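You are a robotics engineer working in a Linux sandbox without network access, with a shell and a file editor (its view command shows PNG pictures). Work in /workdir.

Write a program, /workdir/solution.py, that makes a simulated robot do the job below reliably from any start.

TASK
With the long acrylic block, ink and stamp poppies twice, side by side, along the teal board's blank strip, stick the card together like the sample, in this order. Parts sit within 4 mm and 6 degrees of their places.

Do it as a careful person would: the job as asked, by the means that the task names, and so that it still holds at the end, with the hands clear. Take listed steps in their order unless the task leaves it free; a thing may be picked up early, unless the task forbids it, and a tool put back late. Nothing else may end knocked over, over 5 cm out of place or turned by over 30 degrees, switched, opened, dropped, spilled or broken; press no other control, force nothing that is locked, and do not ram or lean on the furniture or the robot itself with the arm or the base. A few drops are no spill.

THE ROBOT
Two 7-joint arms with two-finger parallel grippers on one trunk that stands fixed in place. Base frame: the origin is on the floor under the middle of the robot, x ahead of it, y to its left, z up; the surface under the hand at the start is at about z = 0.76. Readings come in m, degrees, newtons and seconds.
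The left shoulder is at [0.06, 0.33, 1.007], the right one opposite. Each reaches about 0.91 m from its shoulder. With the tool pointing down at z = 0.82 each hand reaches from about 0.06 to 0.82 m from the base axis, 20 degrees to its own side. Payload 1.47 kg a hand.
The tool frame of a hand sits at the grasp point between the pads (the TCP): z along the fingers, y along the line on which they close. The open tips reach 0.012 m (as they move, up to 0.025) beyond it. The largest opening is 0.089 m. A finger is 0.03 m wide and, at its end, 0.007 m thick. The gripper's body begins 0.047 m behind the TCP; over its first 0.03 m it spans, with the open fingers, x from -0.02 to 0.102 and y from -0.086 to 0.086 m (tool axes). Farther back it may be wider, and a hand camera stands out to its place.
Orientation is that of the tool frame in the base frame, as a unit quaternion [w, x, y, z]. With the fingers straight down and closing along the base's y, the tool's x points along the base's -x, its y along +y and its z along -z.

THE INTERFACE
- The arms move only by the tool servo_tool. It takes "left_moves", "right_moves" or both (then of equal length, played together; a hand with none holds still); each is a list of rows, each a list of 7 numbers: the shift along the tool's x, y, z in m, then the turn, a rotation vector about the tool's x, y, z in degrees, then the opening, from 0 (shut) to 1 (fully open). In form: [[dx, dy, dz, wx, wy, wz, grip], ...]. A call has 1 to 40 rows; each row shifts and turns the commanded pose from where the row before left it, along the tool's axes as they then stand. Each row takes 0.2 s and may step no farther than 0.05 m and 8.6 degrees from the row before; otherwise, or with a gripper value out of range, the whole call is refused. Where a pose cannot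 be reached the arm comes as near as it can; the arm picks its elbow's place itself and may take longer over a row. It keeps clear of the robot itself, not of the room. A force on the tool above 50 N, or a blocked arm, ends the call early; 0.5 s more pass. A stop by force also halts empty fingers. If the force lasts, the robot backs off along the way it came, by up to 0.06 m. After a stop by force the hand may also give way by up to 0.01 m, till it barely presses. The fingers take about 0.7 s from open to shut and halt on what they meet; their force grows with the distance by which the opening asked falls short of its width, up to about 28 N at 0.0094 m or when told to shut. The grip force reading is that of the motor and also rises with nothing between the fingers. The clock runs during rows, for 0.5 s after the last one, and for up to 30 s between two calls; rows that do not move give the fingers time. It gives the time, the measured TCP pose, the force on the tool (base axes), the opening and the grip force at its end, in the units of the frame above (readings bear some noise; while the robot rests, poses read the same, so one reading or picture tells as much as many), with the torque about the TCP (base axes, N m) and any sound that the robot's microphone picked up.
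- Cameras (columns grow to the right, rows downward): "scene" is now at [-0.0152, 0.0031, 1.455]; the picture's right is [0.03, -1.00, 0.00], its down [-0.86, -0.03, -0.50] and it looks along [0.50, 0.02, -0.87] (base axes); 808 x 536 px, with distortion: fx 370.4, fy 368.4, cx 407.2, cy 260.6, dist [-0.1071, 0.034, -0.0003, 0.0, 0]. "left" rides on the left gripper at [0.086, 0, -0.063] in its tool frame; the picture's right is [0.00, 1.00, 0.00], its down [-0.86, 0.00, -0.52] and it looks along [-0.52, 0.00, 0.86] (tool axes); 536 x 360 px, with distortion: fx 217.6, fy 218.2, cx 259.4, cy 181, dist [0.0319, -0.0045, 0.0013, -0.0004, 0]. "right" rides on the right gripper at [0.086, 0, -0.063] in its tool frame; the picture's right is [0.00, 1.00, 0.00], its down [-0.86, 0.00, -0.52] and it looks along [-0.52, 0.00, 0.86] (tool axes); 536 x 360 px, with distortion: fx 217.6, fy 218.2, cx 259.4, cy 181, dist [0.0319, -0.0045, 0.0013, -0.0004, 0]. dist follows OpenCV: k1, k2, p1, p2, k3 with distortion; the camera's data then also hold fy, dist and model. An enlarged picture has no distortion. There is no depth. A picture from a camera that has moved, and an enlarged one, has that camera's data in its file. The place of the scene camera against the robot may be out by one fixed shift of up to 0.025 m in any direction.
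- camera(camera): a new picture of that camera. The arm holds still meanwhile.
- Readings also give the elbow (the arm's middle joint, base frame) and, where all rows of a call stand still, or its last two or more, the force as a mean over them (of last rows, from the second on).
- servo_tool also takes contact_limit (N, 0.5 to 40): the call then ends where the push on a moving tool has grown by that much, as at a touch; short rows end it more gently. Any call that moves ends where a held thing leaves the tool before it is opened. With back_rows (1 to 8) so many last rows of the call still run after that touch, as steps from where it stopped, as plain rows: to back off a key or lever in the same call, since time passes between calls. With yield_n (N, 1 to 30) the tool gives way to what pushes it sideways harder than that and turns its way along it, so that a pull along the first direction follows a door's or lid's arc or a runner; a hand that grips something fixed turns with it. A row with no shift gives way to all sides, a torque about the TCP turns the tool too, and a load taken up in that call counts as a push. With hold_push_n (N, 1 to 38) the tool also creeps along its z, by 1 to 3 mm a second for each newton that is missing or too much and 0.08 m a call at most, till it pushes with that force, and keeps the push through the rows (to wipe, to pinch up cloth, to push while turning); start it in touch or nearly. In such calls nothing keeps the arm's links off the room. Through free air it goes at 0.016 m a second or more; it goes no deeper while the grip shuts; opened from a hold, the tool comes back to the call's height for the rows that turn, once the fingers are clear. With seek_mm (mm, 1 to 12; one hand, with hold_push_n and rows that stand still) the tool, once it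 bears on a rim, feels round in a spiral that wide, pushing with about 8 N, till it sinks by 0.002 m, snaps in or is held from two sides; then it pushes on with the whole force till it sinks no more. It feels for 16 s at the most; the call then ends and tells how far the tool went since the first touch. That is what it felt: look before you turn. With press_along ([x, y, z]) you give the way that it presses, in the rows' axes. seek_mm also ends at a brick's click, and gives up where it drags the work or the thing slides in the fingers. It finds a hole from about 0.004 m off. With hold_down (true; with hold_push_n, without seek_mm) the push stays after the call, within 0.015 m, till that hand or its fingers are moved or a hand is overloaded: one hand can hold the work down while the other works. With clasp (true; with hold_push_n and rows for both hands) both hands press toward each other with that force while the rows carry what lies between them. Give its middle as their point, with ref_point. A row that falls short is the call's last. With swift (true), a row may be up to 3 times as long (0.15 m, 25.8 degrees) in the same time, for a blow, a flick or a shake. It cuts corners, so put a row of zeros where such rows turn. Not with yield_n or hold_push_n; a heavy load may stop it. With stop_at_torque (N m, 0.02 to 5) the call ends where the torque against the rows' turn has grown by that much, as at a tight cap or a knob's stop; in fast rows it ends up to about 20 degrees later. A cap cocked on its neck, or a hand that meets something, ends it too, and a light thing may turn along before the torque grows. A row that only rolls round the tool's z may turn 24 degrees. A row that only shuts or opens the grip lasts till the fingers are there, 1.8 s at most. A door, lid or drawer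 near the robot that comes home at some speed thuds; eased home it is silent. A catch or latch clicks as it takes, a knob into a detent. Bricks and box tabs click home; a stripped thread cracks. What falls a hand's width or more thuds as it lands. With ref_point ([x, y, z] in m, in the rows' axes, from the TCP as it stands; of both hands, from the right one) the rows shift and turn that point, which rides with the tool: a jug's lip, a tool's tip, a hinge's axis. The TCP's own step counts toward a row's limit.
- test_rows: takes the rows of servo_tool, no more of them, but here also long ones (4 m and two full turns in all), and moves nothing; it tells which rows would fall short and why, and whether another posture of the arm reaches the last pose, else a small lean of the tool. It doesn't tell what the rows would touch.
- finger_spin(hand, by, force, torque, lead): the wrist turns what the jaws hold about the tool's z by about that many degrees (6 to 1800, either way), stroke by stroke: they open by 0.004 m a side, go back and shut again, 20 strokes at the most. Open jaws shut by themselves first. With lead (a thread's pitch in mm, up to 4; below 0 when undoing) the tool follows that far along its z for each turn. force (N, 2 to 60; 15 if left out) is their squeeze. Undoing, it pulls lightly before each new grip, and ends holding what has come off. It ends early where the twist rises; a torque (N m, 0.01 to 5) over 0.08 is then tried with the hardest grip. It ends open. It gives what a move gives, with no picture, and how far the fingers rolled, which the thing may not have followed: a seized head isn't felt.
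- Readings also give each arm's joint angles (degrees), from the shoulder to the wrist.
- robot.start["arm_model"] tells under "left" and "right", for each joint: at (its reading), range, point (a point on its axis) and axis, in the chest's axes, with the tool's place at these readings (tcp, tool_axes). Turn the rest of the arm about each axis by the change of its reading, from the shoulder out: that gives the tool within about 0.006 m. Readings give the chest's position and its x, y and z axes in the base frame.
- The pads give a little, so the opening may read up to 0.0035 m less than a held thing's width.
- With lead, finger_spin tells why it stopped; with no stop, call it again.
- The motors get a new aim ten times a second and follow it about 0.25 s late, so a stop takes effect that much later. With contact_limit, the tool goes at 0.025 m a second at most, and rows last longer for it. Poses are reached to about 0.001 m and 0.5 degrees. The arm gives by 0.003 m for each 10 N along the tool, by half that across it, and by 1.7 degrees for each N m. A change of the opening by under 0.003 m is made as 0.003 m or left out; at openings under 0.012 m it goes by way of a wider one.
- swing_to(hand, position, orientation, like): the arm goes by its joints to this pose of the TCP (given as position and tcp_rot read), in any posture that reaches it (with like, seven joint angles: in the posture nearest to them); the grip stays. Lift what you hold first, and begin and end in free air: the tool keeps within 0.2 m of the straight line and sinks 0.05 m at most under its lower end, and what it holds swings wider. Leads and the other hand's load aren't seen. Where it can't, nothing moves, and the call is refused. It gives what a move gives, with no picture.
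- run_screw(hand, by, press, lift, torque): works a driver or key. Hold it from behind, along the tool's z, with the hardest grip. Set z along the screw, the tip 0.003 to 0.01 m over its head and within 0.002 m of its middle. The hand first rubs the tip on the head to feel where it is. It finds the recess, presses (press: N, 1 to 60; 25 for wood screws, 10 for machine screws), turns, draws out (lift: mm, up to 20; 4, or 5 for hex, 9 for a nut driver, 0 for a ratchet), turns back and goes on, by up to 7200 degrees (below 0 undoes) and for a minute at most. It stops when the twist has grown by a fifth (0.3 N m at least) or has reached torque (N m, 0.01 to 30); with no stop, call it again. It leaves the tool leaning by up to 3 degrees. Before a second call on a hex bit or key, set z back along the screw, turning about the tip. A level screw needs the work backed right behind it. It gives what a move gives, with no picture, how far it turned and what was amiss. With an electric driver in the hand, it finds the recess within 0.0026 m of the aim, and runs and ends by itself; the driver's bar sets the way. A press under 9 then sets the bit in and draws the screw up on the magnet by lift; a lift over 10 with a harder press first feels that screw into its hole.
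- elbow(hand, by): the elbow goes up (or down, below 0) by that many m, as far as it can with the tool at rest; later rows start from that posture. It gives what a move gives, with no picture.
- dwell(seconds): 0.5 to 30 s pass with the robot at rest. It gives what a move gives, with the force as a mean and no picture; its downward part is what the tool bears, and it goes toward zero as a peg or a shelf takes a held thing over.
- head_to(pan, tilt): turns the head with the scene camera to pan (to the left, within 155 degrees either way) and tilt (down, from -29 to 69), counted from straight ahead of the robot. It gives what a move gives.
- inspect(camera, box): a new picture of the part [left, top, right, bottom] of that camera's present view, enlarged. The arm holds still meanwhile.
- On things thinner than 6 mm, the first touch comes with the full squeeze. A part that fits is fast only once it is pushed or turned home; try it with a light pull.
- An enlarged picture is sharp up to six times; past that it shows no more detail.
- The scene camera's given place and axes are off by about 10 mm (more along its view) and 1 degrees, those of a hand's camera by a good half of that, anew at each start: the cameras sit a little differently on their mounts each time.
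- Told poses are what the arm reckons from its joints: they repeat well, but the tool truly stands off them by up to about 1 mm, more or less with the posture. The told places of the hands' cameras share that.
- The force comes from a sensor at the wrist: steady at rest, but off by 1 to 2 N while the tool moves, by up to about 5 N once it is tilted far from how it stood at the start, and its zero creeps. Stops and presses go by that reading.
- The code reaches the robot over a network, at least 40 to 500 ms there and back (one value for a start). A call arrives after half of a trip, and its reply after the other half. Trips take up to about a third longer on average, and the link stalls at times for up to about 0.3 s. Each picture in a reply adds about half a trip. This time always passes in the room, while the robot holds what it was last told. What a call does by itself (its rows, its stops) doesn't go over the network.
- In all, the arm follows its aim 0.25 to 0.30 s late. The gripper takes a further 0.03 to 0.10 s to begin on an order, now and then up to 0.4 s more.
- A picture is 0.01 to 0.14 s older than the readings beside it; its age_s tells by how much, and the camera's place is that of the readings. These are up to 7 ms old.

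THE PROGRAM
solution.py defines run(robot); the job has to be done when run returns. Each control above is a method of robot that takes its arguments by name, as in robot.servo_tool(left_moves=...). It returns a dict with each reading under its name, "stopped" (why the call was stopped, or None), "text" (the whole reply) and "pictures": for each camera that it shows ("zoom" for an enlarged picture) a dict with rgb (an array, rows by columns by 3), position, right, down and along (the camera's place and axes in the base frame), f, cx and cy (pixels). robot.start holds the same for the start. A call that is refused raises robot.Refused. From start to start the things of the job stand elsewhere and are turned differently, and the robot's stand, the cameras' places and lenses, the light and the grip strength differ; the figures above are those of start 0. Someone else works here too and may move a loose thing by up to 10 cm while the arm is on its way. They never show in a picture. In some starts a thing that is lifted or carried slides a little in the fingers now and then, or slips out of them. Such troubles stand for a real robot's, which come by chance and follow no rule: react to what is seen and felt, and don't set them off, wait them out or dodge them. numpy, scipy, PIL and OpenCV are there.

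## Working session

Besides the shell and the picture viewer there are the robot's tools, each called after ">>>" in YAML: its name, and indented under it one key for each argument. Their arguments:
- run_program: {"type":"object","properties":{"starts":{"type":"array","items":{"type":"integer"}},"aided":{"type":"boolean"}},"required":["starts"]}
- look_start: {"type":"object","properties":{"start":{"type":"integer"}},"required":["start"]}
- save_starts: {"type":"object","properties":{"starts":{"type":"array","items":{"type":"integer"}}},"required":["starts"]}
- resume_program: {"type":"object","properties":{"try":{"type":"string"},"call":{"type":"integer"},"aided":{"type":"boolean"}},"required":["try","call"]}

Start 0 reads:
clock: 0.0
left_position: [0.4053, 0.2239, 1.0728]
left_tcp_rot: [0.0, 0.001, 1.0, 0.0]
left_force: [0.0, 0.0, 0.0]
left_ft_torque: [0.0, 0.0, 0.0]
left_finger_gap: 0.0888
left_grasp_force: 0.0
left_joint angles: [64.5, -30.1, -36.1, 121.3, -17.3, 84.0, -146.0]
left_elbow: [0.0411, 0.443, 1.2822]
right_position: [0.4113, -0.2119, 1.0293]
right_tcp_rot: [0.0, 0.0, 1.0, 0.001]
right_force: [0.0, 0.0, 0.0]
right_ft_torque: [0.0, 0.0, 0.0]
right_finger_gap: 0.0888
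right_grasp_force: 0.0
right_joint angles: [78.8, -34.2, -47.5, 126.2, -24.9, 79.5, -138.3]
right_elbow: [0.0721, -0.47, 1.269]
chest position: [0.0001, -0.0, 1.0071]
chest axes: [[1.0, -0.0002, 0.0], [0.0002, 1.0, 0.0], [0.0, 0.0, 1.0]]
head pan, tilt: [2.0, 59.9]
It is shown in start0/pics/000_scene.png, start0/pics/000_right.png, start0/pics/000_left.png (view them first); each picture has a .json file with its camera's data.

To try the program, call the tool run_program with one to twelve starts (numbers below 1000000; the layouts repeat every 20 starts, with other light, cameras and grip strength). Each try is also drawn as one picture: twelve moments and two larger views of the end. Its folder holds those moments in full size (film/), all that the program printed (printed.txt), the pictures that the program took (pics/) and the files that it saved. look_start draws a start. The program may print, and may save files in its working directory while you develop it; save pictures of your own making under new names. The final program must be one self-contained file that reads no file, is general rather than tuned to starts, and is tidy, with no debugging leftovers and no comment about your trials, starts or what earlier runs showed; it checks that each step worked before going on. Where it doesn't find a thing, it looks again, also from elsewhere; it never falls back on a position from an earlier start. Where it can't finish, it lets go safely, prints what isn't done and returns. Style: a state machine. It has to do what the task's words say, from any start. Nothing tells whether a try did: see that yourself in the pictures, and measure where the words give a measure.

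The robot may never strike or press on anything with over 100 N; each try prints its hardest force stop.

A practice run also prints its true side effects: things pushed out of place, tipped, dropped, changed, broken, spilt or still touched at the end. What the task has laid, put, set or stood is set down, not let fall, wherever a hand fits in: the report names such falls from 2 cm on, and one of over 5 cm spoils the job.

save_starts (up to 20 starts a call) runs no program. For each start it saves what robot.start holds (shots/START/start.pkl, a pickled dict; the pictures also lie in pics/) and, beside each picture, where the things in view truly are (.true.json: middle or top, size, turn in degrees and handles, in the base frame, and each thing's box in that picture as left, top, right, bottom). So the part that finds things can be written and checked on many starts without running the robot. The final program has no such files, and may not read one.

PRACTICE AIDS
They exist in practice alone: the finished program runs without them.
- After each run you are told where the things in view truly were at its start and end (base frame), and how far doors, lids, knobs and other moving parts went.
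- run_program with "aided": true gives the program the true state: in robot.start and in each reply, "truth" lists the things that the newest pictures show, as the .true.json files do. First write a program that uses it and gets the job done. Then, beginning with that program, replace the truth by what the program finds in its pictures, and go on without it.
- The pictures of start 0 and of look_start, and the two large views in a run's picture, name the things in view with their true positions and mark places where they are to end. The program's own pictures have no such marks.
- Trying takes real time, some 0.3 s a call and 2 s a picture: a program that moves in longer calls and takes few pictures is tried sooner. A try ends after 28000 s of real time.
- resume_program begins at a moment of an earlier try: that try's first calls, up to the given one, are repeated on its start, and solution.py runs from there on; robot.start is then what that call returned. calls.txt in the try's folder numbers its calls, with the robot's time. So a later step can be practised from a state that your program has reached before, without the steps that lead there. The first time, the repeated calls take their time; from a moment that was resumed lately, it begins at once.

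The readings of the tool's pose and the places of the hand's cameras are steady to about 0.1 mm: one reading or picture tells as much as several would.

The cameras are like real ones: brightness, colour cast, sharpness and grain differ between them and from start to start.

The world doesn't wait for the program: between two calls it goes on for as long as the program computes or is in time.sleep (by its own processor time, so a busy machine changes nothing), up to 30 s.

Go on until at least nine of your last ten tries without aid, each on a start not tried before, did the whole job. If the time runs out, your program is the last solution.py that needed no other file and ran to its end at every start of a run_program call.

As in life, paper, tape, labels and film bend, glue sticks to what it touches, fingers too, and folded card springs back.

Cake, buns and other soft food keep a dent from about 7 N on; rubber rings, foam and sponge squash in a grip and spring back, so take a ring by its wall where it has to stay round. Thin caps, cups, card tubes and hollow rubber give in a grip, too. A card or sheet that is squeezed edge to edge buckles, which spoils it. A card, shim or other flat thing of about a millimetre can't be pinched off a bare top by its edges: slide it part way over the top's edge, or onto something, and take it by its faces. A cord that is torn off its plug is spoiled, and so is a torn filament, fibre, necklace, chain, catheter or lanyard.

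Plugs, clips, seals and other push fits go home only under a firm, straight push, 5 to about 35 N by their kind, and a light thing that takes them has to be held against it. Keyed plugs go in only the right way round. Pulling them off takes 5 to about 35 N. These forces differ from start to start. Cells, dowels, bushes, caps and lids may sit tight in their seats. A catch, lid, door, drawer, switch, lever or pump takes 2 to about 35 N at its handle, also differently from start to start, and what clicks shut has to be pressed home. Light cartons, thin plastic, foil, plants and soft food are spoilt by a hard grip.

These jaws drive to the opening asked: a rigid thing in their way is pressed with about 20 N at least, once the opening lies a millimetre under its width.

```bash
cd /workdir; ls -laR . | head -50; cat start0/pics/*.json; nproc; free -g; python3 -c "import cv2, numpy, scipy; print(cv2.__version__, numpy.__version__, scipy.__version__)"
```

```text
.:
total 16
drwxr-xr-x  4 agent agent 4096 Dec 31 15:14 .
drwxr-xr-x 22 root  root  4096 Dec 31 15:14 ..
drwxr-xr-x  2 agent agent 4096 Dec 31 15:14 pics
drwxr-xr-x  3 agent agent 4096 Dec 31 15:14 start0

./pics:
total 8
drwxr-xr-x 2 agent agent 4096 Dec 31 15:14 .
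drwxr-xr-x 4 agent agent 4096 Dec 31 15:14 ..

./start0:
total 12
drwxr-xr-x 3 agent agent 4096 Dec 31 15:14 .
drwxr-xr-x 4 agent agent 4096 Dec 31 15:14 ..
drwxr-xr-x 2 agent agent 4096 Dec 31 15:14 pics

./start0/pics:
total 1180
drwxr-xr-x 2 agent agent   4096 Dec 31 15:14 .
drwxr-xr-x 3 agent agent   4096 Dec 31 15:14 ..
-rw-r--r-- 1 agent agent    275 Jan  1  1970 000_left.json
-rw-r--r-- 1 agent agent 326241 Jan  1  1970 000_left.png
-rw-r--r-- 1 agent agent    275 Jan  1  1970 000_right.json
-rw-r--r-- 1 agent agent 289042 Jan  1  1970 000_right.png
-rw-r--r-- 1 agent agent    273 Jan  1  1970 000_scene.json
-rw-r--r-- 1 agent agent 567815 Jan  1  1970 000_scene.png
{"position": [0.3177, 0.2239, 1.1357], "right": [0.0014, 1.0, 0.0002], "down": [0.8559, -0.0013, 0.5172], "along": [0.5172, -0.0005, -0.8559], "f": 217.6, "cx": 259.4, "cy": 181.0, "fy": 218.2, "dist": [0.0319, -0.0045, 0.0013, -0.0004, 0], "model": "radial", "age_s": 0.049}{"position": [0.3242, -0.2119, 1.0929], "right": [0.0005, 1.0, 0.0007], "down": [0.8563, -0.0007, 0.5165], "along": [0.5165, 0.0004, -0.8563], "f": 217.6, "cx": 259.4, "cy": 181.0, "fy": 218.2, "dist": [0.0319, -0.0045, 0.0013, -0.0004, 0], "model": "radial", "age_s": 0.023}{"position": [-0.0152, 0.0031, 1.455], "right": [0.0348, -0.9994, 0.0], "down": [-0.8645, -0.0301, -0.5017], "along": [0.5013, 0.0175, -0.8651], "f": 370.4, "cx": 407.2, "cy": 260.6, "fy": 368.4, "dist": [-0.1071, 0.034, -0.0003, 0.0, 0], "model": "radial", "age_s": 0.043}2
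               total        used        free      shared  buff/cache   available
Mem:               3           0           3           0           0           3
Swap:              0           0           0
4.12.0 2.3.5 1.16.1
```

View /workdir/start0/pics/000_scene.png

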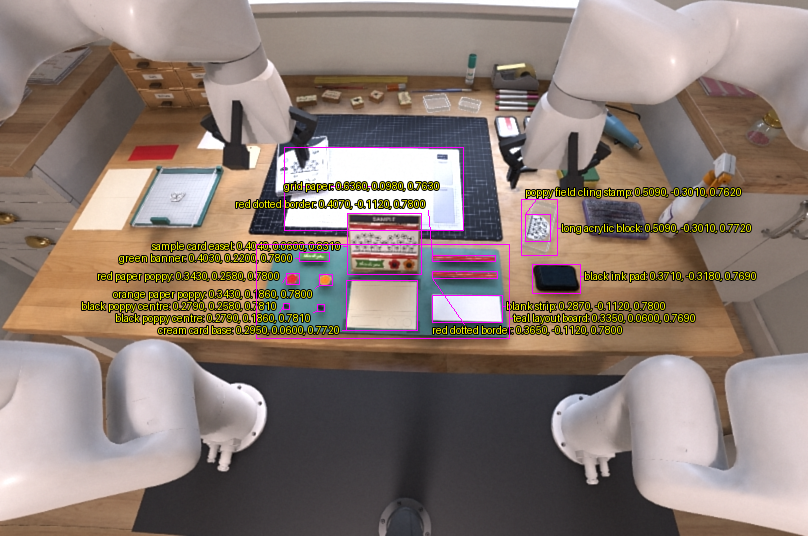

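View /workdir/start0/pics/000_right.png

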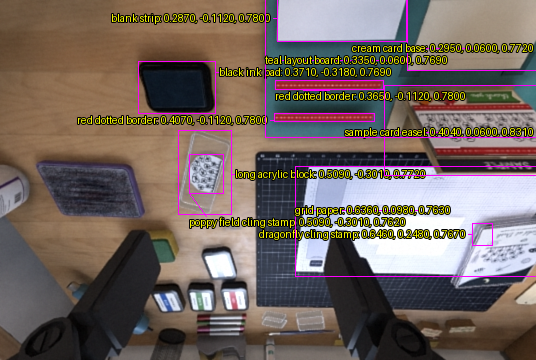

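View /workdir/start0/pics/000_left.png

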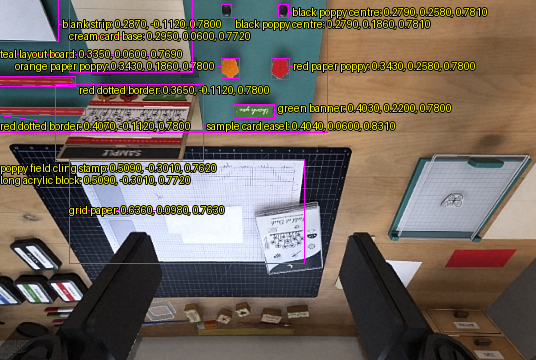

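>>> save_starts:
  starts: [0,1,2,3,4,5,6,7,8,9,10,11,12,13,14,15,16,17,18,19]

```text
shots/0: start.pkl, pics/000_scene.true.json, pics/000_right.true.json, pics/000_left.true.json
shots/1: start.pkl, pics/000_scene.true.json, pics/000_right.true.json, pics/000_left.true.json
shots/2: start.pkl, pics/000_scene.true.json, pics/000_right.true.json, pics/000_left.true.json
shots/3: start.pkl, pics/000_scene.true.json, pics/000_right.true.json, pics/000_left.true.json
shots/4: start.pkl, pics/000_scene.true.json, pics/000_right.true.json, pics/000_left.true.json
shots/5: start.pkl, pics/000_scene.true.json, pics/000_right.true.json, pics/000_left.true.json
shots/6: start.pkl, pics/000_scene.true.json, pics/000_right.true.json, pics/000_left.true.json
shots/7: start.pkl, pics/000_scene.true.json, pics/000_right.true.json, pics/000_left.true.json
shots/8: start.pkl, pics/000_scene.true.json, pics/000_right.true.json, pics/000_left.true.json
shots/9: start.pkl, pics/000_scene.true.json, pics/000_right.true.json, pics/000_left.true.json
shots/10: start.pkl, pics/000_scene.true.json, pics/000_right.true.json, pics/000_left.true.json
shots/11: start.pkl, pics/000_scene.true.json, pics/000_right.true.json, pics/000_left.true.json
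shots/12: start.pkl, pics/000_scene.true.json, pics/000_right.true.json, pics/000_left.true.json
shots/13: start.pkl, pics/000_scene.true.json, pics/000_right.true.json, pics/000_left.true.json
shots/14: start.pkl, pics/000_scene.true.json, pics/000_right.true.json, pics/000_left.true.json
shots/15: start.pkl, pics/000_scene.true.json, pics/000_right.true.json, pics/000_left.true.json
shots/16: start.pkl, pics/000_scene.true.json, pics/000_right.true.json, pics/000_left.true.json
shots/17: start.pkl, pics/000_scene.true.json, pics/000_right.true.json, pics/000_left.true.json
shots/18: start.pkl, pics/000_scene.true.json, pics/000_right.true.json, pics/000_left.true.json
shots/19: start.pkl, pics/000_scene.true.json, pics/000_right.true.json, pics/000_left.true.json
```

```bash
cd /workdir; ls shots/0 shots/0/pics; python3 -c "
import json
d=json.load(open('shots/0/pics/000_scene.true.json'))
print(type(d))
for t in (d if isinstance(d,list) else d.items()): print(t)
import pickle
s=pickle.load(open('shots/0/start.pkl','rb'))
for k,v in s.items():
    if k=='pictures':
        for c,p in v.items(): print(c,{a:(b if a!='rgb' else b.shape) for a,b in p.items()})
    else: print(k,':',v)
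"
```

```text
shots/0:
pics
start.pkl

shots/0/pics:
000_left.json
000_left.png
000_left.true.json
000_right.json
000_right.png
000_right.true.json
000_scene.json
000_scene.png
000_scene.true.json
<class 'dict'>
('time_s', 0.0)
('things', [{'name': 'long acrylic block', 'centre': [0.509, -0.301, 0.772], 'size': [0.148, 0.059, 0.016], 'yaw': 161.0, 'tilt': 0, 'foot_top_z': [0.764, 0.78], 'box': [521, 199, 557, 255]}, {'name': 'blank strip', 'centre': [0.287, -0.112, 0.78], 'size': [0.14, 0.057, 0.002], 'yaw': -90.0, 'tilt': 0, 'foot_top_z': [0.779, 0.781], 'box': [432, 295, 502, 322]}, {'name': 'red dotted border', 'centre': [0.365, -0.112, 0.78], 'size': [0.14, 0.01, 0.002], 'yaw': -90.0, 'tilt': 0, 'foot_top_z': [0.779, 0.781], 'box': [432, 271, 497, 278]}, {'name': 'red dotted border', 'centre': [0.407, -0.112, 0.78], 'size': [0.14, 0.01, 0.002], 'yaw': -90.0, 'tilt': 0, 'foot_top_z': [0.779, 0.781], 'box': [432, 255, 495, 261]}, {'name': 'green banner', 'centre': [0.403, 0.22, 0.78], 'size': [0.064, 0.02, 0.002], 'yaw': -90.0, 'tilt': 0, 'foot_top_z': [0.779, 0.781], 'box': [299, 252, 329, 261]}, {'name': 'red paper poppy', 'centre': [0.343, 0.258, 0.78], 'size': [0.024, 0.025, 0.002], 'yaw': -90.0, 'tilt': 0, 'foot_top_z': [0.779, 0.781], 'box': [286, 273, 299, 284]}, {'name': 'orange paper poppy', 'centre': [0.343, 0.186, 0.78], 'size': [0.024, 0.025, 0.002], 'yaw': -90.0, 'tilt': 0, 'foot_top_z': [0.779, 0.781], 'box': [319, 274, 332, 285]}, {'name': 'black poppy centre', 'centre': [0.279, 0.258, 0.781], 'size': [0.012, 0.012, 0.005], 'yaw': -90.0, 'tilt': 0, 'foot_top_z': [0.779, 0.784], 'box': [283, 303, 289, 309]}, {'name': 'black poppy centre', 'centre': [0.279, 0.186, 0.781], 'size': [0.012, 0.012, 0.005], 'yaw': -90.0, 'tilt': 0, 'foot_top_z': [0.779, 0.784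], 'box': [317, 304, 324, 311]}, {'name': 'black ink pad', 'centre': [0.371, -0.318, 0.769], 'size': [0.066, 0.097, 0.018], 'yaw': 0.0, 'tilt': 0, 'foot_top_z': [0.76, 0.778], 'box': [532, 264, 580, 293]}, {'name': 'poppy field cling stamp', 'centre': [0.509, -0.301, 0.762], 'size': [0.076, 0.05, 0.004], 'yaw': -19.0, 'tilt': 180, 'foot_top_z': [0.76, 0.764], 'box': [525, 214, 550, 241]}, {'name': 'sample card easel', 'centre': [0.404, 0.06, 0.831], 'size': [0.148, 0.069, 0.121], 'yaw': -90.0, 'tilt': 0, 'foot_top_z': [0.771, 0.892], 'box': [347, 213, 421, 274]}, {'name': 'teal layout board', 'centre': [0.335, 0.06, 0.769], 'size': [0.51, 0.21, 0.019], 'yaw': -90.0, 'tilt': 0, 'foot_top_z': [0.76, 0.779], 'box': [256, 244, 509, 338]}, {'name': 'cream card base', 'centre': [0.295, 0.06, 0.772], 'size': [0.14, 0.108, 0.002], 'yaw': -90.0, 'tilt': 0, 'foot_top_z': [0.771, 0.773], 'box': [346, 280, 417, 330]}, {'name': 'dragonfly cling stamp', 'centre': [0.646, 0.248, 0.767], 'size': [0.035, 0.057, 0.004], 'yaw': -79.0, 'tilt': 0, 'foot_top_z': [0.765, 0.769]}, {'name': 'grid paper', 'centre': [0.636, 0.098, 0.763], 'corners': [[0.775, -0.119, 0.763], [0.776, 0.313, 0.763], [0.497, 0.314, 0.763], [0.496, -0.118, 0.763]], 'top_z': 0.763, 'own_corners': [[0.497, 0.314, 0.763], [0.496, -0.118, 0.763], [0.775, -0.119, 0.763], [0.776, 0.313, 0.763]], 'lies_open': 1.0, 'box': [284, 147, 463, 230]}])
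stopped : None
text : clock: 0.0
left_position: [0.4053, 0.2239, 1.0728]
left_tcp_rot: [0.0, 0.001, 1.0, 0.0]
left_force: [0.0, 0.0, 0.0]
left_ft_torque: [0.0, 0.0, 0.0]
left_finger_gap: 0.0888
left_grasp_force: 0.0
left_joint angles: [64.5, -30.1, -36.1, 121.3, -17.3, 84.0, -146.0]
left_elbow: [0.0411, 0.443, 1.2822]
right_position: [0.4113, -0.2119, 1.0293]
right_tcp_rot: [0.0, 0.0, 1.0, 0.001]
right_force: [0.0, 0.0, 0.0]
right_ft_torque: [0.0, 0.0, 0.0]
right_finger_gap: 0.0888
right_grasp_force: 0.0
right_joint angles: [78.8, -34.2, -47.5, 126.2, -24.9, 79.5, -138.3]
right_elbow: [0.0721, -0.47, 1.269]
chest position: [0.0001, -0.0, 1.0071]
chest axes: [[1.0, -0.0002, 0.0], [0.0002, 1.0, 0.0], [0.0, 0.0, 1.0]]
head pan, tilt: [2.0, 59.9]
clock : 0.0
left_position : [0.4053, 0.2239, 1.0728]
left_tcp_rot : [0.0, 0.001, 1.0, 0.0]
left_force : [0.0, 0.0, 0.0]
left_ft_torque : [0.0, 0.0, 0.0]
left_finger_gap : 0.0888
left_grasp_force : 0.0
left_joint angles : [64.5, -30.1, -36.1, 121.3, -17.3, 84.0, -146.0]
left_elbow : [0.0411, 0.443, 1.2822]
right_position : [0.4113, -0.2119, 1.0293]
right_tcp_rot : [0.0, 0.0, 1.0, 0.001]
right_force : [0.0, 0.0, 0.0]
right_ft_torque : [0.0, 0.0, 0.0]
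right_finger_gap : 0.0888
right_grasp_force : 0.0
right_joint angles : [78.8, -34.2, -47.5, 126.2, -24.9, 79.5, -138.3]
right_elbow : [0.0721, -0.47, 1.269]
chest position : [0.0001, -0.0, 1.0071]
chest axes : [[1.0, -0.0002, 0.0], [0.0002, 1.0, 0.0], [0.0, 0.0, 1.0]]
head pan, tilt : [2.0, 59.9]
scene {'position': array([-0.0152,  0.0031,  1.455 ]), 'right': array([ 0.0348, -0.9994,  0.    ]), 'down': array([-0.8645, -0.0301, -0.5017]), 'along': array([ 0.5013,  0.0175, -0.8651]), 'f': 370.4, 'cx': 407.2, 'cy': 260.6, 'fy': 368.4, 'dist': array([-0.1071,  0.034 , -0.0003,  0.    ,  0.    ]), 'model': 'radial', 'age_s': 0.043, 'rgb': (536, 808, 3)}
right {'position': array([ 0.3242, -0.2119,  1.0929]), 'right': array([5.e-04, 1.e+00, 7.e-04]), 'down': array([ 8.563e-01, -7.000e-04,  5.165e-01]), 'along': array([ 5.165e-01,  4.000e-04, -8.563e-01]), 'f': 217.6, 'cx': 259.4, 'cy': 181.0, 'fy': 218.2, 'dist': array([ 0.0319, -0.0045,  0.0013, -0.0004,  0.    ]), 'model': 'radial', 'age_s': 0.023, 'rgb': (360, 536, 3)}
left {'position': array([0.3177, 0.2239, 1.1357]), 'right': array([1.4e-03, 1.0e+00, 2.0e-04]), 'down': array([ 0.8559, -0.0013,  0.5172]), 'along': array([ 5.172e-01, -5.000e-04, -8.559e-01]), 'f': 217.6, 'cx': 259.4, 'cy': 181.0, 'fy': 218.2, 'dist': array([ 0.0319, -0.0045,  0.0013, -0.0004,  0.    ]), 'model': 'radial', 'age_s': 0.049, 'rgb': (360, 536, 3)}
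arm_model : {'left': {'at': [64.47, -30.05, -36.08, 121.33, -17.3, 83.99, -146.0], 'range': [[-175.0, 175.0], [-116.0, 118.0], [-175.0, 175.0], [-3.0, 181.0], [-175.0, 175.0], [-95.0, 178.0], [-175.0, 175.0]], 'point': [[0.06, 0.33, 0.0], [0.06, 0.33, 0.0], [-0.0032, 0.4624, 0.2536], [0.0405, 0.4426, 0.2749], [0.3419, 0.2664, 0.3127], [0.3419, 0.2664, 0.3127], [0.4049, 0.2239, 0.2157]], 'axis': [[0.0, 0.0, -1.0], [0.9023, 0.431, 0.0], [0.2159, -0.4519, -0.8656], [0.5095, 0.8083, -0.295], [-0.8237, 0.5573, 0.1044], [0.5605, 0.8282, 0.0009], [-0.0008, -0.0005, 1.0]], 'slides': [False, False, False, False, False, False, False], 'tcp': [0.405, 0.224, 0.0659], 'tool_axes': [[-1.0, 0.0015, -0.0008], [0.0015, 1.0, 0.0005], [0.0008, 0.0005, -1.0]]}, 'right': {'at': [78.84, -34.18, -47.45, 126.23, -24.85, 79.45, -138.34], 'range': [[-175.0, 175.0], [-116.0, 118.0], [-175.0, 175.0], [-3.0, 181.0], [-175.0, 175.0], [-95.0, 178.0], [-175.0, 175.0]], 'point': [[0.06, -0.33, 0.0], [0.06, -0.33, 0.0], [0.0281, -0.4915, 0.2424], [0.0718, -0.4702, 0.2623], [0.3547, -0.2623, 0.269], [0.3547, -0.2623, 0.269], [0.4115, -0.2117, 0.172]], 'axis': [[0.0, 0.0, 1.0], [-0.9811, 0.1936, 0.0], [-0.1088, -0.5512, 0.8272], [-0.5454, 0.7288, 0.4139], [0.7347, 0.6534, -0.1824], [-0.6645, 0.7473, 0.0007], [0.0, 0.001, -1.0]], 'slides': [False, False, False, False, False, False, False], 'tcp': [0.4115, -0.2115, 0.0222], 'tool_axes': [[-1.0, 0.0003, 0.0], [0.0003, 1.0, 0.001], [0.0, 0.001, -1.0]]}}
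```

View /workdir/shots/0/pics/000_scene.png

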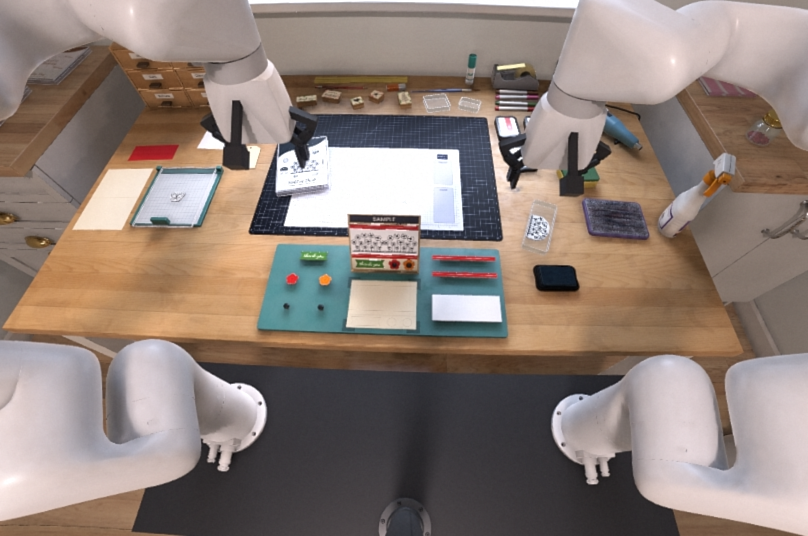

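```bash
cd /workdir; python3 -c "
import json,pickle,cv2,numpy as np
ims=[]
for i in range(20):
    d=json.load(open(f'shots/{i}/pics/000_scene.true.json'))
    s=pickle.load(open(f'shots/{i}/start.pkl','rb'))
    print('---',i,s['left_position'],s['right_position'],s['head pan, tilt'], s['chest position'])
    for t in d['things']:
        if 'size' in t and 'dragon' not in t['name']: print('   ',t['name'],t['centre'],t['size'],t['yaw'])
    ims.append(s['pictures']['scene']['rgb'][100:400,150:700,::-1])
for k in range(2):
    rows=[np.hstack(ims[k*10+j*3:k*10+j*3+3]) for j in range(3)]
    cv2.imwrite(f'/tmp/m{k}.png',np.vstack(rows))
" | head -150
```

```text
--- 0 [0.4053, 0.2239, 1.0728] [0.4113, -0.2119, 1.0293] [2.0, 59.9] [0.0001, -0.0, 1.0071]
    long acrylic block [0.509, -0.301, 0.772] [0.148, 0.059, 0.016] 161.0
    blank strip [0.287, -0.112, 0.78] [0.14, 0.057, 0.002] -90.0
    red dotted border [0.365, -0.112, 0.78] [0.14, 0.01, 0.002] -90.0
    red dotted border [0.407, -0.112, 0.78] [0.14, 0.01, 0.002] -90.0
    green banner [0.403, 0.22, 0.78] [0.064, 0.02, 0.002] -90.0
    red paper poppy [0.343, 0.258, 0.78] [0.024, 0.025, 0.002] -90.0
    orange paper poppy [0.343, 0.186, 0.78] [0.024, 0.025, 0.002] -90.0
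    black poppy centre [0.279, 0.258, 0.781] [0.012, 0.012, 0.005] -90.0
    black poppy centre [0.279, 0.186, 0.781] [0.012, 0.012, 0.005] -90.0
    black ink pad [0.371, -0.318, 0.769] [0.066, 0.097, 0.018] 0.0
    poppy field cling stamp [0.509, -0.301, 0.762] [0.076, 0.05, 0.004] -19.0
    sample card easel [0.404, 0.06, 0.831] [0.148, 0.069, 0.121] -90.0
    teal layout board [0.335, 0.06, 0.769] [0.51, 0.21, 0.019] -90.0
    cream card base [0.295, 0.06, 0.772] [0.14, 0.108, 0.002] -90.0
--- 1 [0.5043, 0.103, 1.0428] [0.3847, -0.257, 1.0956] [-12.4, 57.5] [-0.0, 0.0, 1.007]
    long acrylic block [0.522, -0.349, 0.772] [0.148, 0.059, 0.016] -148.0
    blank strip [0.287, -0.162, 0.78] [0.14, 0.057, 0.002] -90.0
    red dotted border [0.365, -0.162, 0.78] [0.14, 0.01, 0.002] -90.0
    red dotted border [0.407, -0.162, 0.78] [0.14, 0.01, 0.002] -90.0
    green banner [0.403, 0.17, 0.78] [0.064, 0.02, 0.002] -90.0
    red paper poppy [0.343, 0.208, 0.78] [0.024, 0.025, 0.002] -90.0
    orange paper poppy [0.343, 0.136, 0.78] [0.024, 0.025, 0.002] -90.0
    black poppy centre [0.279, 0.208, 0.781] [0.012, 0.012, 0.005] -90.0
    black poppy centre [0.279, 0.136, 0.781] [0.012, 0.012, 0.005] -90.0
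    sample card easel [0.404, 0.01, 0.831] [0.148, 0.069, 0.121] -90.0
    black ink pad [0.349, -0.322, 0.769] [0.066, 0.097, 0.018] -10.0
    teal layout board [0.335, 0.01, 0.769] [0.51, 0.21, 0.019] -90.0
--- 2 [0.5007, 0.072, 1.1127] [0.4762, -0.4191, 1.0273] [-17.8, 58.4] [0.0, 0.0, 1.0069]
    long acrylic block [0.487, -0.389, 0.772] [0.148, 0.059, 0.016] -11.0
    blank strip [0.287, -0.212, 0.78] [0.14, 0.057, 0.002] -90.0
    red dotted border [0.365, -0.212, 0.78] [0.14, 0.01, 0.002] -90.0
    red dotted border [0.407, -0.212, 0.78] [0.14, 0.01, 0.002] -90.0
    green banner [0.403, 0.12, 0.78] [0.064, 0.02, 0.002] -90.0
    red paper poppy [0.343, 0.158, 0.78] [0.024, 0.025, 0.002] -90.0
    orange paper poppy [0.343, 0.086, 0.78] [0.024, 0.025, 0.002] -90.0
    black poppy centre [0.279, 0.158, 0.781] [0.012, 0.012, 0.005] -90.0
    black poppy centre [0.279, 0.086, 0.781] [0.012, 0.012, 0.005] -90.0
    poppy field cling stamp [0.488, -0.389, 0.762] [0.076, 0.05, 0.004] 169.0
    black ink pad [0.324, -0.401, 0.769] [0.066, 0.097, 0.018] -6.0
    stamp scrub pad [0.545, -0.6, 0.767] [0.15, 0.112, 0.015] -93.0
    sample card easel [0.404, -0.04, 0.831] [0.148, 0.069, 0.121] -90.0
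    black ink pad lid [0.699, -0.419, 0.766] [0.065, 0.096, 0.013] -88.0
--- 3 [0.4916, 0.4221, 1.0044] [0.382, -0.0864, 1.0673] [9.3, 52.3] [-0.0, 0.0001, 1.0071]
    long acrylic block [0.694, -0.15, 0.772] [0.148, 0.059, 0.016] -21.0
    blank strip [0.437, -0.012, 0.78] [0.14, 0.057, 0.002] -90.0
    red dotted border [0.515, -0.012, 0.78] [0.14, 0.01, 0.002] -90.0
    red dotted border [0.557, -0.012, 0.78] [0.14, 0.01, 0.002] -90.0
    green banner [0.553, 0.32, 0.78] [0.064, 0.02, 0.002] -90.0
    red paper poppy [0.493, 0.358, 0.78] [0.024, 0.025, 0.002] -90.0
    orange paper poppy [0.493, 0.286, 0.78] [0.024, 0.025, 0.002] -90.0
    black poppy centre [0.429, 0.358, 0.781] [0.012, 0.012, 0.005] -90.0
    black poppy centre [0.429, 0.286, 0.781] [0.012, 0.012, 0.005] -90.0
    sample card easel [0.554, 0.16, 0.831] [0.148, 0.069, 0.121] -90.0
    cream card base [0.445, 0.16, 0.772] [0.14, 0.108, 0.002] -90.0
    black ink pad [0.511, -0.225, 0.769] [0.066, 0.097, 0.018] -3.0
    teal layout board [0.485, 0.16, 0.769] [0.51, 0.21, 0.019] -90.0
    poppy stamp case [0.848, 0.403, 0.77] [0.137, 0.195, 0.013] -79.0
--- 4 [0.3911, 0.2478, 1.1128] [0.3775, -0.104, 1.0686] [3.3, 60.2] [-0.0001, 0.0001, 1.007]
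    long acrylic block [0.49, -0.26, 0.772] [0.148, 0.059, 0.016] 104.0
    blank strip [0.287, -0.062, 0.78] [0.14, 0.057, 0.002] -90.0
    red dotted border [0.365, -0.062, 0.78] [0.14, 0.01, 0.002] -90.0
    red dotted border [0.407, -0.062, 0.78] [0.14, 0.01, 0.002] -90.0
    green banner [0.403, 0.27, 0.78] [0.064, 0.02, 0.002] -90.0
    red paper poppy [0.343, 0.308, 0.78] [0.024, 0.025, 0.002] -90.0
    orange paper poppy [0.343, 0.236, 0.78] [0.024, 0.025, 0.002] -90.0
    black poppy centre [0.279, 0.308, 0.781] [0.012, 0.012, 0.005] -90.0
    black poppy centre [0.279, 0.236, 0.781] [0.012, 0.012, 0.005] -90.0
    sample card easel [0.404, 0.11, 0.831] [0.148, 0.069, 0.121] -90.0
    black ink pad [0.369, -0.273, 0.769] [0.066, 0.097, 0.018] 4.0
    poppy field cling stamp [0.491, -0.259, 0.762] [0.076, 0.05, 0.004] -76.0
    teal layout board [0.335, 0.11, 0.769] [0.51, 0.21, 0.019] -90.0
    cream card base [0.295, 0.11, 0.772] [0.14, 0.108, 0.002] -90.0
--- 5 [0.4016, 0.2304, 1.0743] [0.3812, -0.0897, 1.0618] [-1.0, 50.7] [0.0001, 0.0001, 1.0069]
    long acrylic block [0.677, -0.235, 0.772] [0.148, 0.059, 0.016] 105.0
    blank strip [0.437, -0.062, 0.78] [0.14, 0.057, 0.002] -90.0
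    red dotted border [0.515, -0.062, 0.78] [0.14, 0.01, 0.002] -90.0
    red dotted border [0.557, -0.062, 0.78] [0.14, 0.01, 0.002] -90.0
    green banner [0.553, 0.27, 0.78] [0.064, 0.02, 0.002] -90.0
    red paper poppy [0.493, 0.308, 0.78] [0.024, 0.025, 0.002] -90.0
    orange paper poppy [0.493, 0.236, 0.78] [0.024, 0.025, 0.002] -90.0
    black poppy centre [0.429, 0.308, 0.781] [0.012, 0.012, 0.005] -90.0
    black poppy centre [0.429, 0.236, 0.781] [0.012, 0.012, 0.005] -90.0
    sample card easel [0.554, 0.11, 0.831] [0.148, 0.069, 0.121] -90.0
    cream card base [0.445, 0.11, 0.772] [0.14, 0.108, 0.002] -90.0
    teal layout board [0.485, 0.11, 0.769] [0.51, 0.21, 0.019] -90.0
    black ink pad [0.525, -0.235, 0.769] [0.066, 0.097, 0.018] -10.0
    poppy field cling stamp [0.677, -0.235, 0.762] [0.076, 0.05, 0.004] -75.0
--- 6 [0.382, 0.0869, 1.1096] [0.3845, -0.2574, 1.0714] [-3.6, 58.7] [0.0, 0.0, 1.007]
    long acrylic block [0.499, -0.415, 0.772] [0.148, 0.059, 0.016] -10.0
    blank strip [0.287, -0.162, 0.78] [0.14, 0.057, 0.002] -90.0
    red dotted border [0.365, -0.162, 0.78] [0.14, 0.01, 0.002] -90.0
    red dotted border [0.407, -0.162, 0.78] [0.14, 0.01, 0.002] -90.0
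    green banner [0.403, 0.17, 0.78] [0.064, 0.02, 0.002] -90.0
    red paper poppy [0.343, 0.208, 0.78] [0.024, 0.025, 0.002] -90.0
    orange paper poppy [0.343, 0.136, 0.78] [0.024, 0.025, 0.002] -90.0
    black poppy centre [0.279, 0.208, 0.781] [0.012, 0.012, 0.005] -90.0
    black poppy centre [0.279, 0.136, 0.781] [0.012, 0.012, 0.005] -90.0
    sample card easel [0.404, 0.01, 0.831] [0.148, 0.069, 0.121] -90.0
    black ink pad [0.342, -0.335, 0.769] [0.066, 0.097, 0.018] -9.0
    teal layout board [0.335, 0.01, 0.769] [0.51, 0.21, 0.019] -90.0
    cream card base [0.295, 0.01, 0.772] [0.14, 0.108, 0.002] -90.0
    poppy field cling stamp [0.499, -0.415, 0.762] [0.076, 0.05, 0.004] 170.0
--- 7 [0.4719, 0.2505, 1.0119] [0.3699, -0.1299, 1.1037] [-0.5, 56.0] [-0.0, -0.0001, 1.007]
    long acrylic block [0.592, -0.325, 0.772] [0.148, 0.059, 0.016] 92.0
    blank strip [0.337, -0.112, 0.78] [0.14, 0.057, 0.002] -90.0
    red dotted border [0.415, -0.112, 0.78] [0.14, 0.01, 0.002] -90.0
    red dotted border [0.457, -0.112, 0.78] [0.14, 0.01, 0.002] -90.0
    green banner [0.453, 0.22, 0.78] [0.064, 0.02, 0.002] -90.0
    red paper poppy [0.393, 0.258, 0.78] [0.024, 0.025, 0.002] -90.0
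    orange paper poppy [0.393, 0.186, 0.78] [0.024, 0.025, 0.002] -90.0
    black poppy centre [0.329, 0.258, 0.781] [0.012, 0.012, 0.005] -90.0
    black poppy centre [0.329, 0.186, 0.781] [0.012, 0.012, 0.005] -90.0
    sample card easel [0.454, 0.06, 0.831] [0.148, 0.069, 0.121] -90.0
    teal layout board [0.385, 0.06, 0.769] [0.51, 0.21, 0.019] -90.0
    cream card base [0.345, 0.06, 0.772] [0.14, 0.108, 0.002] -90.0
    black ink pad [0.408, -0.281, 0.769] [0.066, 0.097, 0.018] -5.0
--- 8 [0.3585, 0.156, 1.0869] [0.3698, -0.1291, 1.0823] [-8.3, 57.2] [-0.0002, 0.0002, 1.0071]
    long acrylic block [0.544, -0.323, 0.772] [0.148, 0.059, 0.016] 99.0
    blank strip [0.337, -0.112, 0.78] [0.14, 0.057, 0.002] -90.0
    red dotted border [0.415, -0.112, 0.78] [0.14, 0.01, 0.002] -90.0
    red dotted border [0.457, -0.112, 0.78] [0.14, 0.01, 0.002] -90.0
    green banner [0.453, 0.22, 0.78] [0.064, 0.02, 0.002] -90.0
    red paper poppy [0.393, 0.258, 0.78] [0.024, 0.025, 0.002] -90.0
    orange paper poppy [0.393, 0.186, 0.78] [0.024, 0.025, 0.002] -90.0
    black poppy centre [0.329, 0.258, 0.781] [0.012, 0.012, 0.005] -90.0
    black poppy centre [0.329, 0.186, 0.781] [0.012, 0.012, 0.005] -90.0
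    sample card easel [0.454, 0.06, 0.831] [0.148, 0.069, 0.121] -90.0
    cream card base [0.345, 0.06, 0.772] [0.14, 0.108, 0.002] -90.0
    teal layout board [0.385, 0.06, 0.769] [0.51, 0.21, 0.019] -90.0
    black ink pad [0.378, -0.344, 0.769] [0.066, 0.097, 0.018] 5.0
    poppy field cling stamp [0.545, -0.323, 0.762] [0.076, 0.05, 0.004] -81.0
--- 9 [0.424, 0.4076, 1.0558] [0.4628, -0.0136, 1.0658] [1.8, 58.9] [0.0001, -0.0, 1.007]
    long acrylic block [0.483, -0.228, 0.772] [0.148, 0.059, 0.016] 119.0
    blank strip [0.287, -0.012, 0.78] [0.14, 0.057, 0.002] -90.0
    red dotted border [0.365, -0.012, 0.78] [0.14, 0.01, 0.002] -90.0
    red dotted border [0.407, -0.012, 0.78] [0.14, 0.01, 0.002] -90.0
    green banner [0.403, 0.32, 0.78] [0.064, 0.02, 0.002] -90.0
    red paper poppy [0.343, 0.358, 0.78] [0.024, 0.025, 0.002] -90.0
    orange paper poppy [0.343, 0.286, 0.78] [0.024, 0.025, 0.002] -90.0
    black poppy centre [0.279, 0.358, 0.781] [0.012, 0.012, 0.005] -90.0
    black poppy centre [0.279, 0.286, 0.781] [0.012, 0.012, 0.005] -90.0
    sample card easel [0.404, 0.16, 0.831] [0.148, 0.069, 0.121] -90.0
    teal layout board [0.335, 0.16, 0.769] [0.51, 0.21, 0.019] -90.0
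    poppy field cling stamp [0.484, -0.228, 0.762] [0.076, 0.05, 0.004] -61.0
    cream card base [0.295, 0.16, 0.772] [0.14, 0.108, 0.002] -90.0
    black ink pad [0.354, -0.246, 0.769] [0.066, 0.097, 0.018] 3.0
--- 10 [0.4607, 0.0455, 1.1011] [0.3968, -0.3536, 1.0995] [-9.4, 55.2] [0.0001, 0.0, 1.0071]
    long acrylic block [0.539, -0.444, 0.772] [0.148, 0.059, 0.016] 21.0
    blank strip [0.337, -0.212, 0.78] [0.14, 0.057, 0.002] -90.0Exception ignored on flushing sys.stdout:
BrokenPipeError: [Errno 32] Broken pipe
```

```bash
cd /workdir; python3 -c "
import json,pickle,cv2,numpy as np
ims=[]
for i in range(20):
    T={}
    for c in ['scene','left','right']:
        for t in json.load(open(f'shots/{i}/pics/000_{c}.true.json'))['things']: T[t['name']]=t
    s=pickle.load(open(f'shots/{i}/start.pkl','rb'))
    f=lambda n:(T[n]['centre'][:2],T[n]['yaw']) if n in T else None
    print(i,'strip',f('blank strip'),'block',f('long acrylic block'),'stamp',f('poppy field cling stamp'),'pad',f('black ink pad'))
    ims.append(s['pictures']['scene']['rgb'][100:400,150:700,::-1])
for k in range(2):
    rows=[np.hstack(ims[k*10+j*3:k*10+j*3+3]) for j in range(3)]
    cv2.imwrite(f'/tmp/m{k}.png',np.vstack(rows))
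"
```

```text
0 strip ([0.287, -0.112], -90.0) block ([0.509, -0.301], 161.0) stamp ([0.509, -0.301], -19.0) pad ([0.371, -0.318], 0.0)
1 strip ([0.287, -0.162], -90.0) block ([0.522, -0.349], -148.0) stamp None pad ([0.349, -0.322], -10.0)
2 strip ([0.287, -0.212], -90.0) block ([0.487, -0.389], -11.0) stamp ([0.488, -0.389], 169.0) pad ([0.324, -0.401], -6.0)
3 strip ([0.437, -0.012], -90.0) block ([0.694, -0.15], -21.0) stamp None pad ([0.511, -0.225], -3.0)
4 strip ([0.287, -0.062], -90.0) block ([0.49, -0.26], 104.0) stamp ([0.491, -0.259], -76.0) pad ([0.369, -0.273], 4.0)
5 strip ([0.437, -0.062], -90.0) block ([0.677, -0.235], 105.0) stamp ([0.677, -0.235], -75.0) pad ([0.525, -0.235], -10.0)
6 strip ([0.287, -0.162], -90.0) block ([0.499, -0.415], -10.0) stamp ([0.499, -0.415], 170.0) pad ([0.342, -0.335], -9.0)
7 strip ([0.337, -0.112], -90.0) block ([0.592, -0.325], 92.0) stamp None pad ([0.408, -0.281], -5.0)
8 strip ([0.337, -0.112], -90.0) block ([0.544, -0.323], 99.0) stamp ([0.545, -0.323], -81.0) pad ([0.378, -0.344], 5.0)
9 strip ([0.287, -0.012], -90.0) block ([0.483, -0.228], 119.0) stamp ([0.484, -0.228], -61.0) pad ([0.354, -0.246], 3.0)
10 strip ([0.337, -0.212], -90.0) block ([0.539, -0.444], 21.0) stamp ([0.54, -0.444], -159.0) pad ([0.403, -0.387], -2.0)
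11 strip ([0.287, -0.012], -90.0) block ([0.545, -0.174], 84.0) stamp ([0.545, -0.174], -96.0) pad None
12 strip ([0.287, -0.112], -90.0) block ([0.533, -0.257], 44.0) stamp ([0.533, -0.257], -136.0) pad ([0.332, -0.272], -8.0)
13 strip ([0.337, -0.212], -90.0) block ([0.617, -0.414], 9.0) stamp ([0.618, -0.414], -171.0) pad ([0.4, -0.427], 1.0)
14 strip ([0.337, -0.062], -90.0) block ([0.617, -0.267], 63.0) stamp ([0.617, -0.267], -117.0) pad ([0.384, -0.232], -1.0)
15 strip ([0.287, -0.112], -90.0) block ([0.537, -0.312], -156.0) stamp ([0.537, -0.311], 24.0) pad ([0.361, -0.273], -9.0)
16 strip ([0.387, -0.112], -90.0) block ([0.607, -0.317], -178.0) stamp ([0.607, -0.317], 2.0) pad ([0.457, -0.34], 1.0)
17 strip ([0.387, -0.162], -90.0) block ([0.658, -0.31], 156.0) stamp ([0.658, -0.31], -24.0) pad ([0.474, -0.349], -5.0)
18 strip ([0.437, -0.162], -90.0) block ([0.704, -0.342], 159.0) stamp None pad ([0.493, -0.322], -5.0)
19 strip ([0.337, -0.162], -90.0) block ([0.579, -0.339], -146.0) stamp ([0.578, -0.339], 34.0) pad ([0.392, -0.327], -5.0)
```

View /tmp/m0.png

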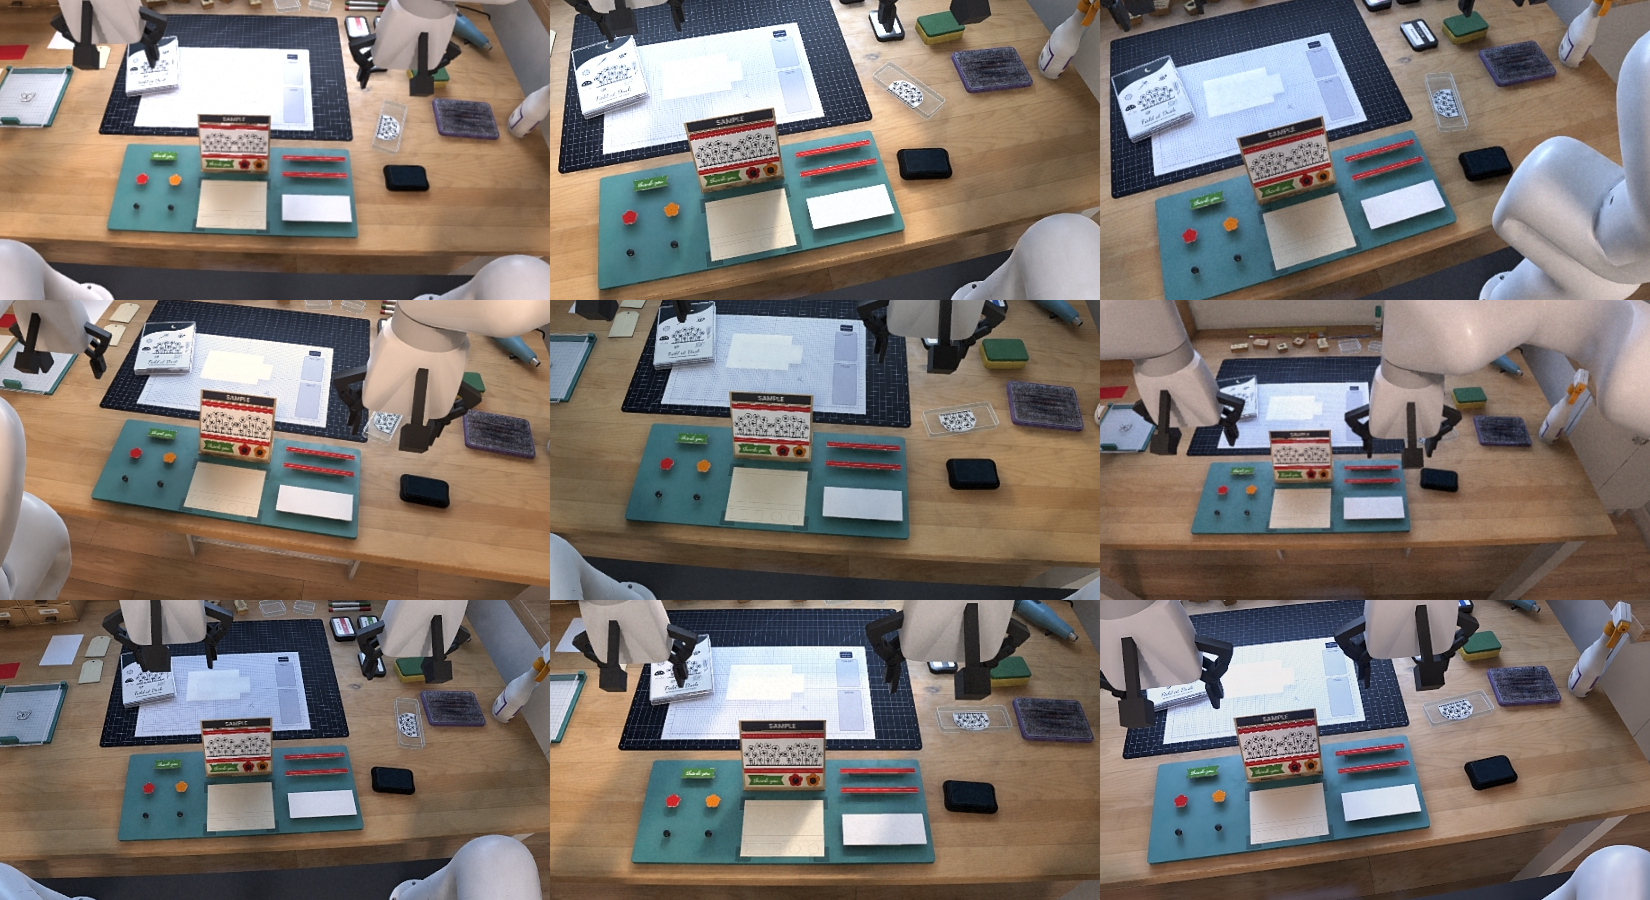

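```bash
mkdir -p /workdir/dev; cd /workdir; cat > dev/base.py <<'EOF'
import numpy as np, cv2, pickle
from scipy.spatial.transform import Rotation as Rot

def quat_R(q):
    return Rot.from_quat([q[1], q[2], q[3], q[0]]).as_matrix()

def down(yaw=0.0, pitch=0.0):
    R0 = np.diag([-1.0, 1.0, -1.0])
    return Rot.from_euler('z', yaw, degrees=True).as_matrix() @ R0 @ Rot.from_euler('y', pitch, degrees=True).as_matrix()

class Arm:
    def __init__(s, robot, side):
        s.robot, s.side = robot, side
        s.last = robot.start
        s.p = np.array(robot.start[side + '_position'], float)
        s.R = quat_R(robot.start[side + '_tcp_rot'])
        s.g = min(1.0, robot.start[side + '_finger_gap'] / 0.0888)
    def rows(s, p, R=None, g=None, step=0.045, ang=8.0, n=None):
        R = s.R if R is None else R
        g = s.g if g is None else g
        p = np.array(p, float)
        rv = Rot.from_matrix(s.R.T @ R).as_rotvec()
        if n is None:
            n = max(1, int(np.ceil(np.linalg.norm(p - s.p) / step)), int(np.ceil(np.degrees(np.linalg.norm(rv)) / ang)))
        out = []
        for i in range(n):
            Ri = s.R @ Rot.from_rotvec(rv * i / n).as_matrix()
            out.append(list(Ri.T @ (p - s.p) / n) + list(np.degrees(rv / n)) + [g])
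        s.p, s.R, s.g = p, R, g
        return out
    def send(s, rows, **kw):
        r = s.robot.servo_tool(**{s.side + '_moves': [[float(v) for v in x] for x in rows]}, **kw)
        s.last = r
        return r
    def go(s, p, R=None, g=None, step=0.045, n=None, **kw):
        rows = s.rows(p, R, g, step, n=n)
        for i in range(0, len(rows), 40):
            r = s.send(rows[i:i + 40], **kw)
        return r
    def meas(s):
        return np.array(s.last[s.side + '_position']), quat_R(s.last[s.side + '_tcp_rot'])
    def sync(s):
        s.p, s.R = s.meas()

def save(name, pic):
    pickle.dump(pic, open(name + '.pkl', 'wb'))
    cv2.imwrite(name + '.png', pic['rgb'][:, :, ::-1])
EOF
cat dev/base.py > solution.py; cat >> solution.py <<'EOF'

def run(robot):
    L, R = Arm(robot, 'left'), Arm(robot, 'right')
    r = robot.inspect(camera='scene', box=[320, 200, 455, 290]); save('z_sample', r['pictures']['zoom']); print(r['text'])
    print({k:v for k,v in r['pictures']['zoom'].items() if k!='rgb'}, r['pictures']['zoom']['rgb'].shape)
    r = robot.inspect(camera='scene', box=[250, 235, 385, 345]); save('z_left', r['pictures']['zoom'])
    r = robot.inspect(camera='scene', box=[400, 235, 535, 345]); save('z_right', r['pictures']['zoom'])
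    r = robot.inspect(camera='scene', box=[320, 260, 455, 350]); save('z_card', r['pictures']['zoom'])
    r = robot.inspect(camera='scene', box=[490, 190, 620, 300]); save('z_block', r['pictures']['zoom'])
    r = R.go([0.53, -0.30, 0.88], down(0)); print(r['text']); print(r['pictures'].keys())
    r = robot.camera(camera='right'); save('r_block', r['pictures']['right']); print(r['text'])
    r = robot.inspect(camera='right', box=[160, 60, 380, 260]); save('rz_block', r['pictures']['zoom'])
    r = R.go([0.31, -0.112, 0.86], down(0)); print(r['text'])
    r = robot.camera(camera='right'); save('r_strip', r['pictures']['right'])
    r = L.go([0.32, 0.22, 0.86], down(0)); print(r['text'])
    r = robot.camera(camera='left'); save('l_parts', r['pictures']['left'])
    r = R.go([0.31, -0.25, 0.95], down(0))
    r = L.go([0.29, 0.06, 0.92], down(0)); print(r['text'])
    r = L.go([0.29, 0.06, 0.85], down(0)); print(r['text'])
    r = robot.camera(camera='left'); save('l_card', r['pictures']['left'])
    r = robot.inspect(camera='left', box=[100, 40, 420, 260]); save('lz_card', r['pictures']['zoom'])
EOF
```

```text
(no output)
```

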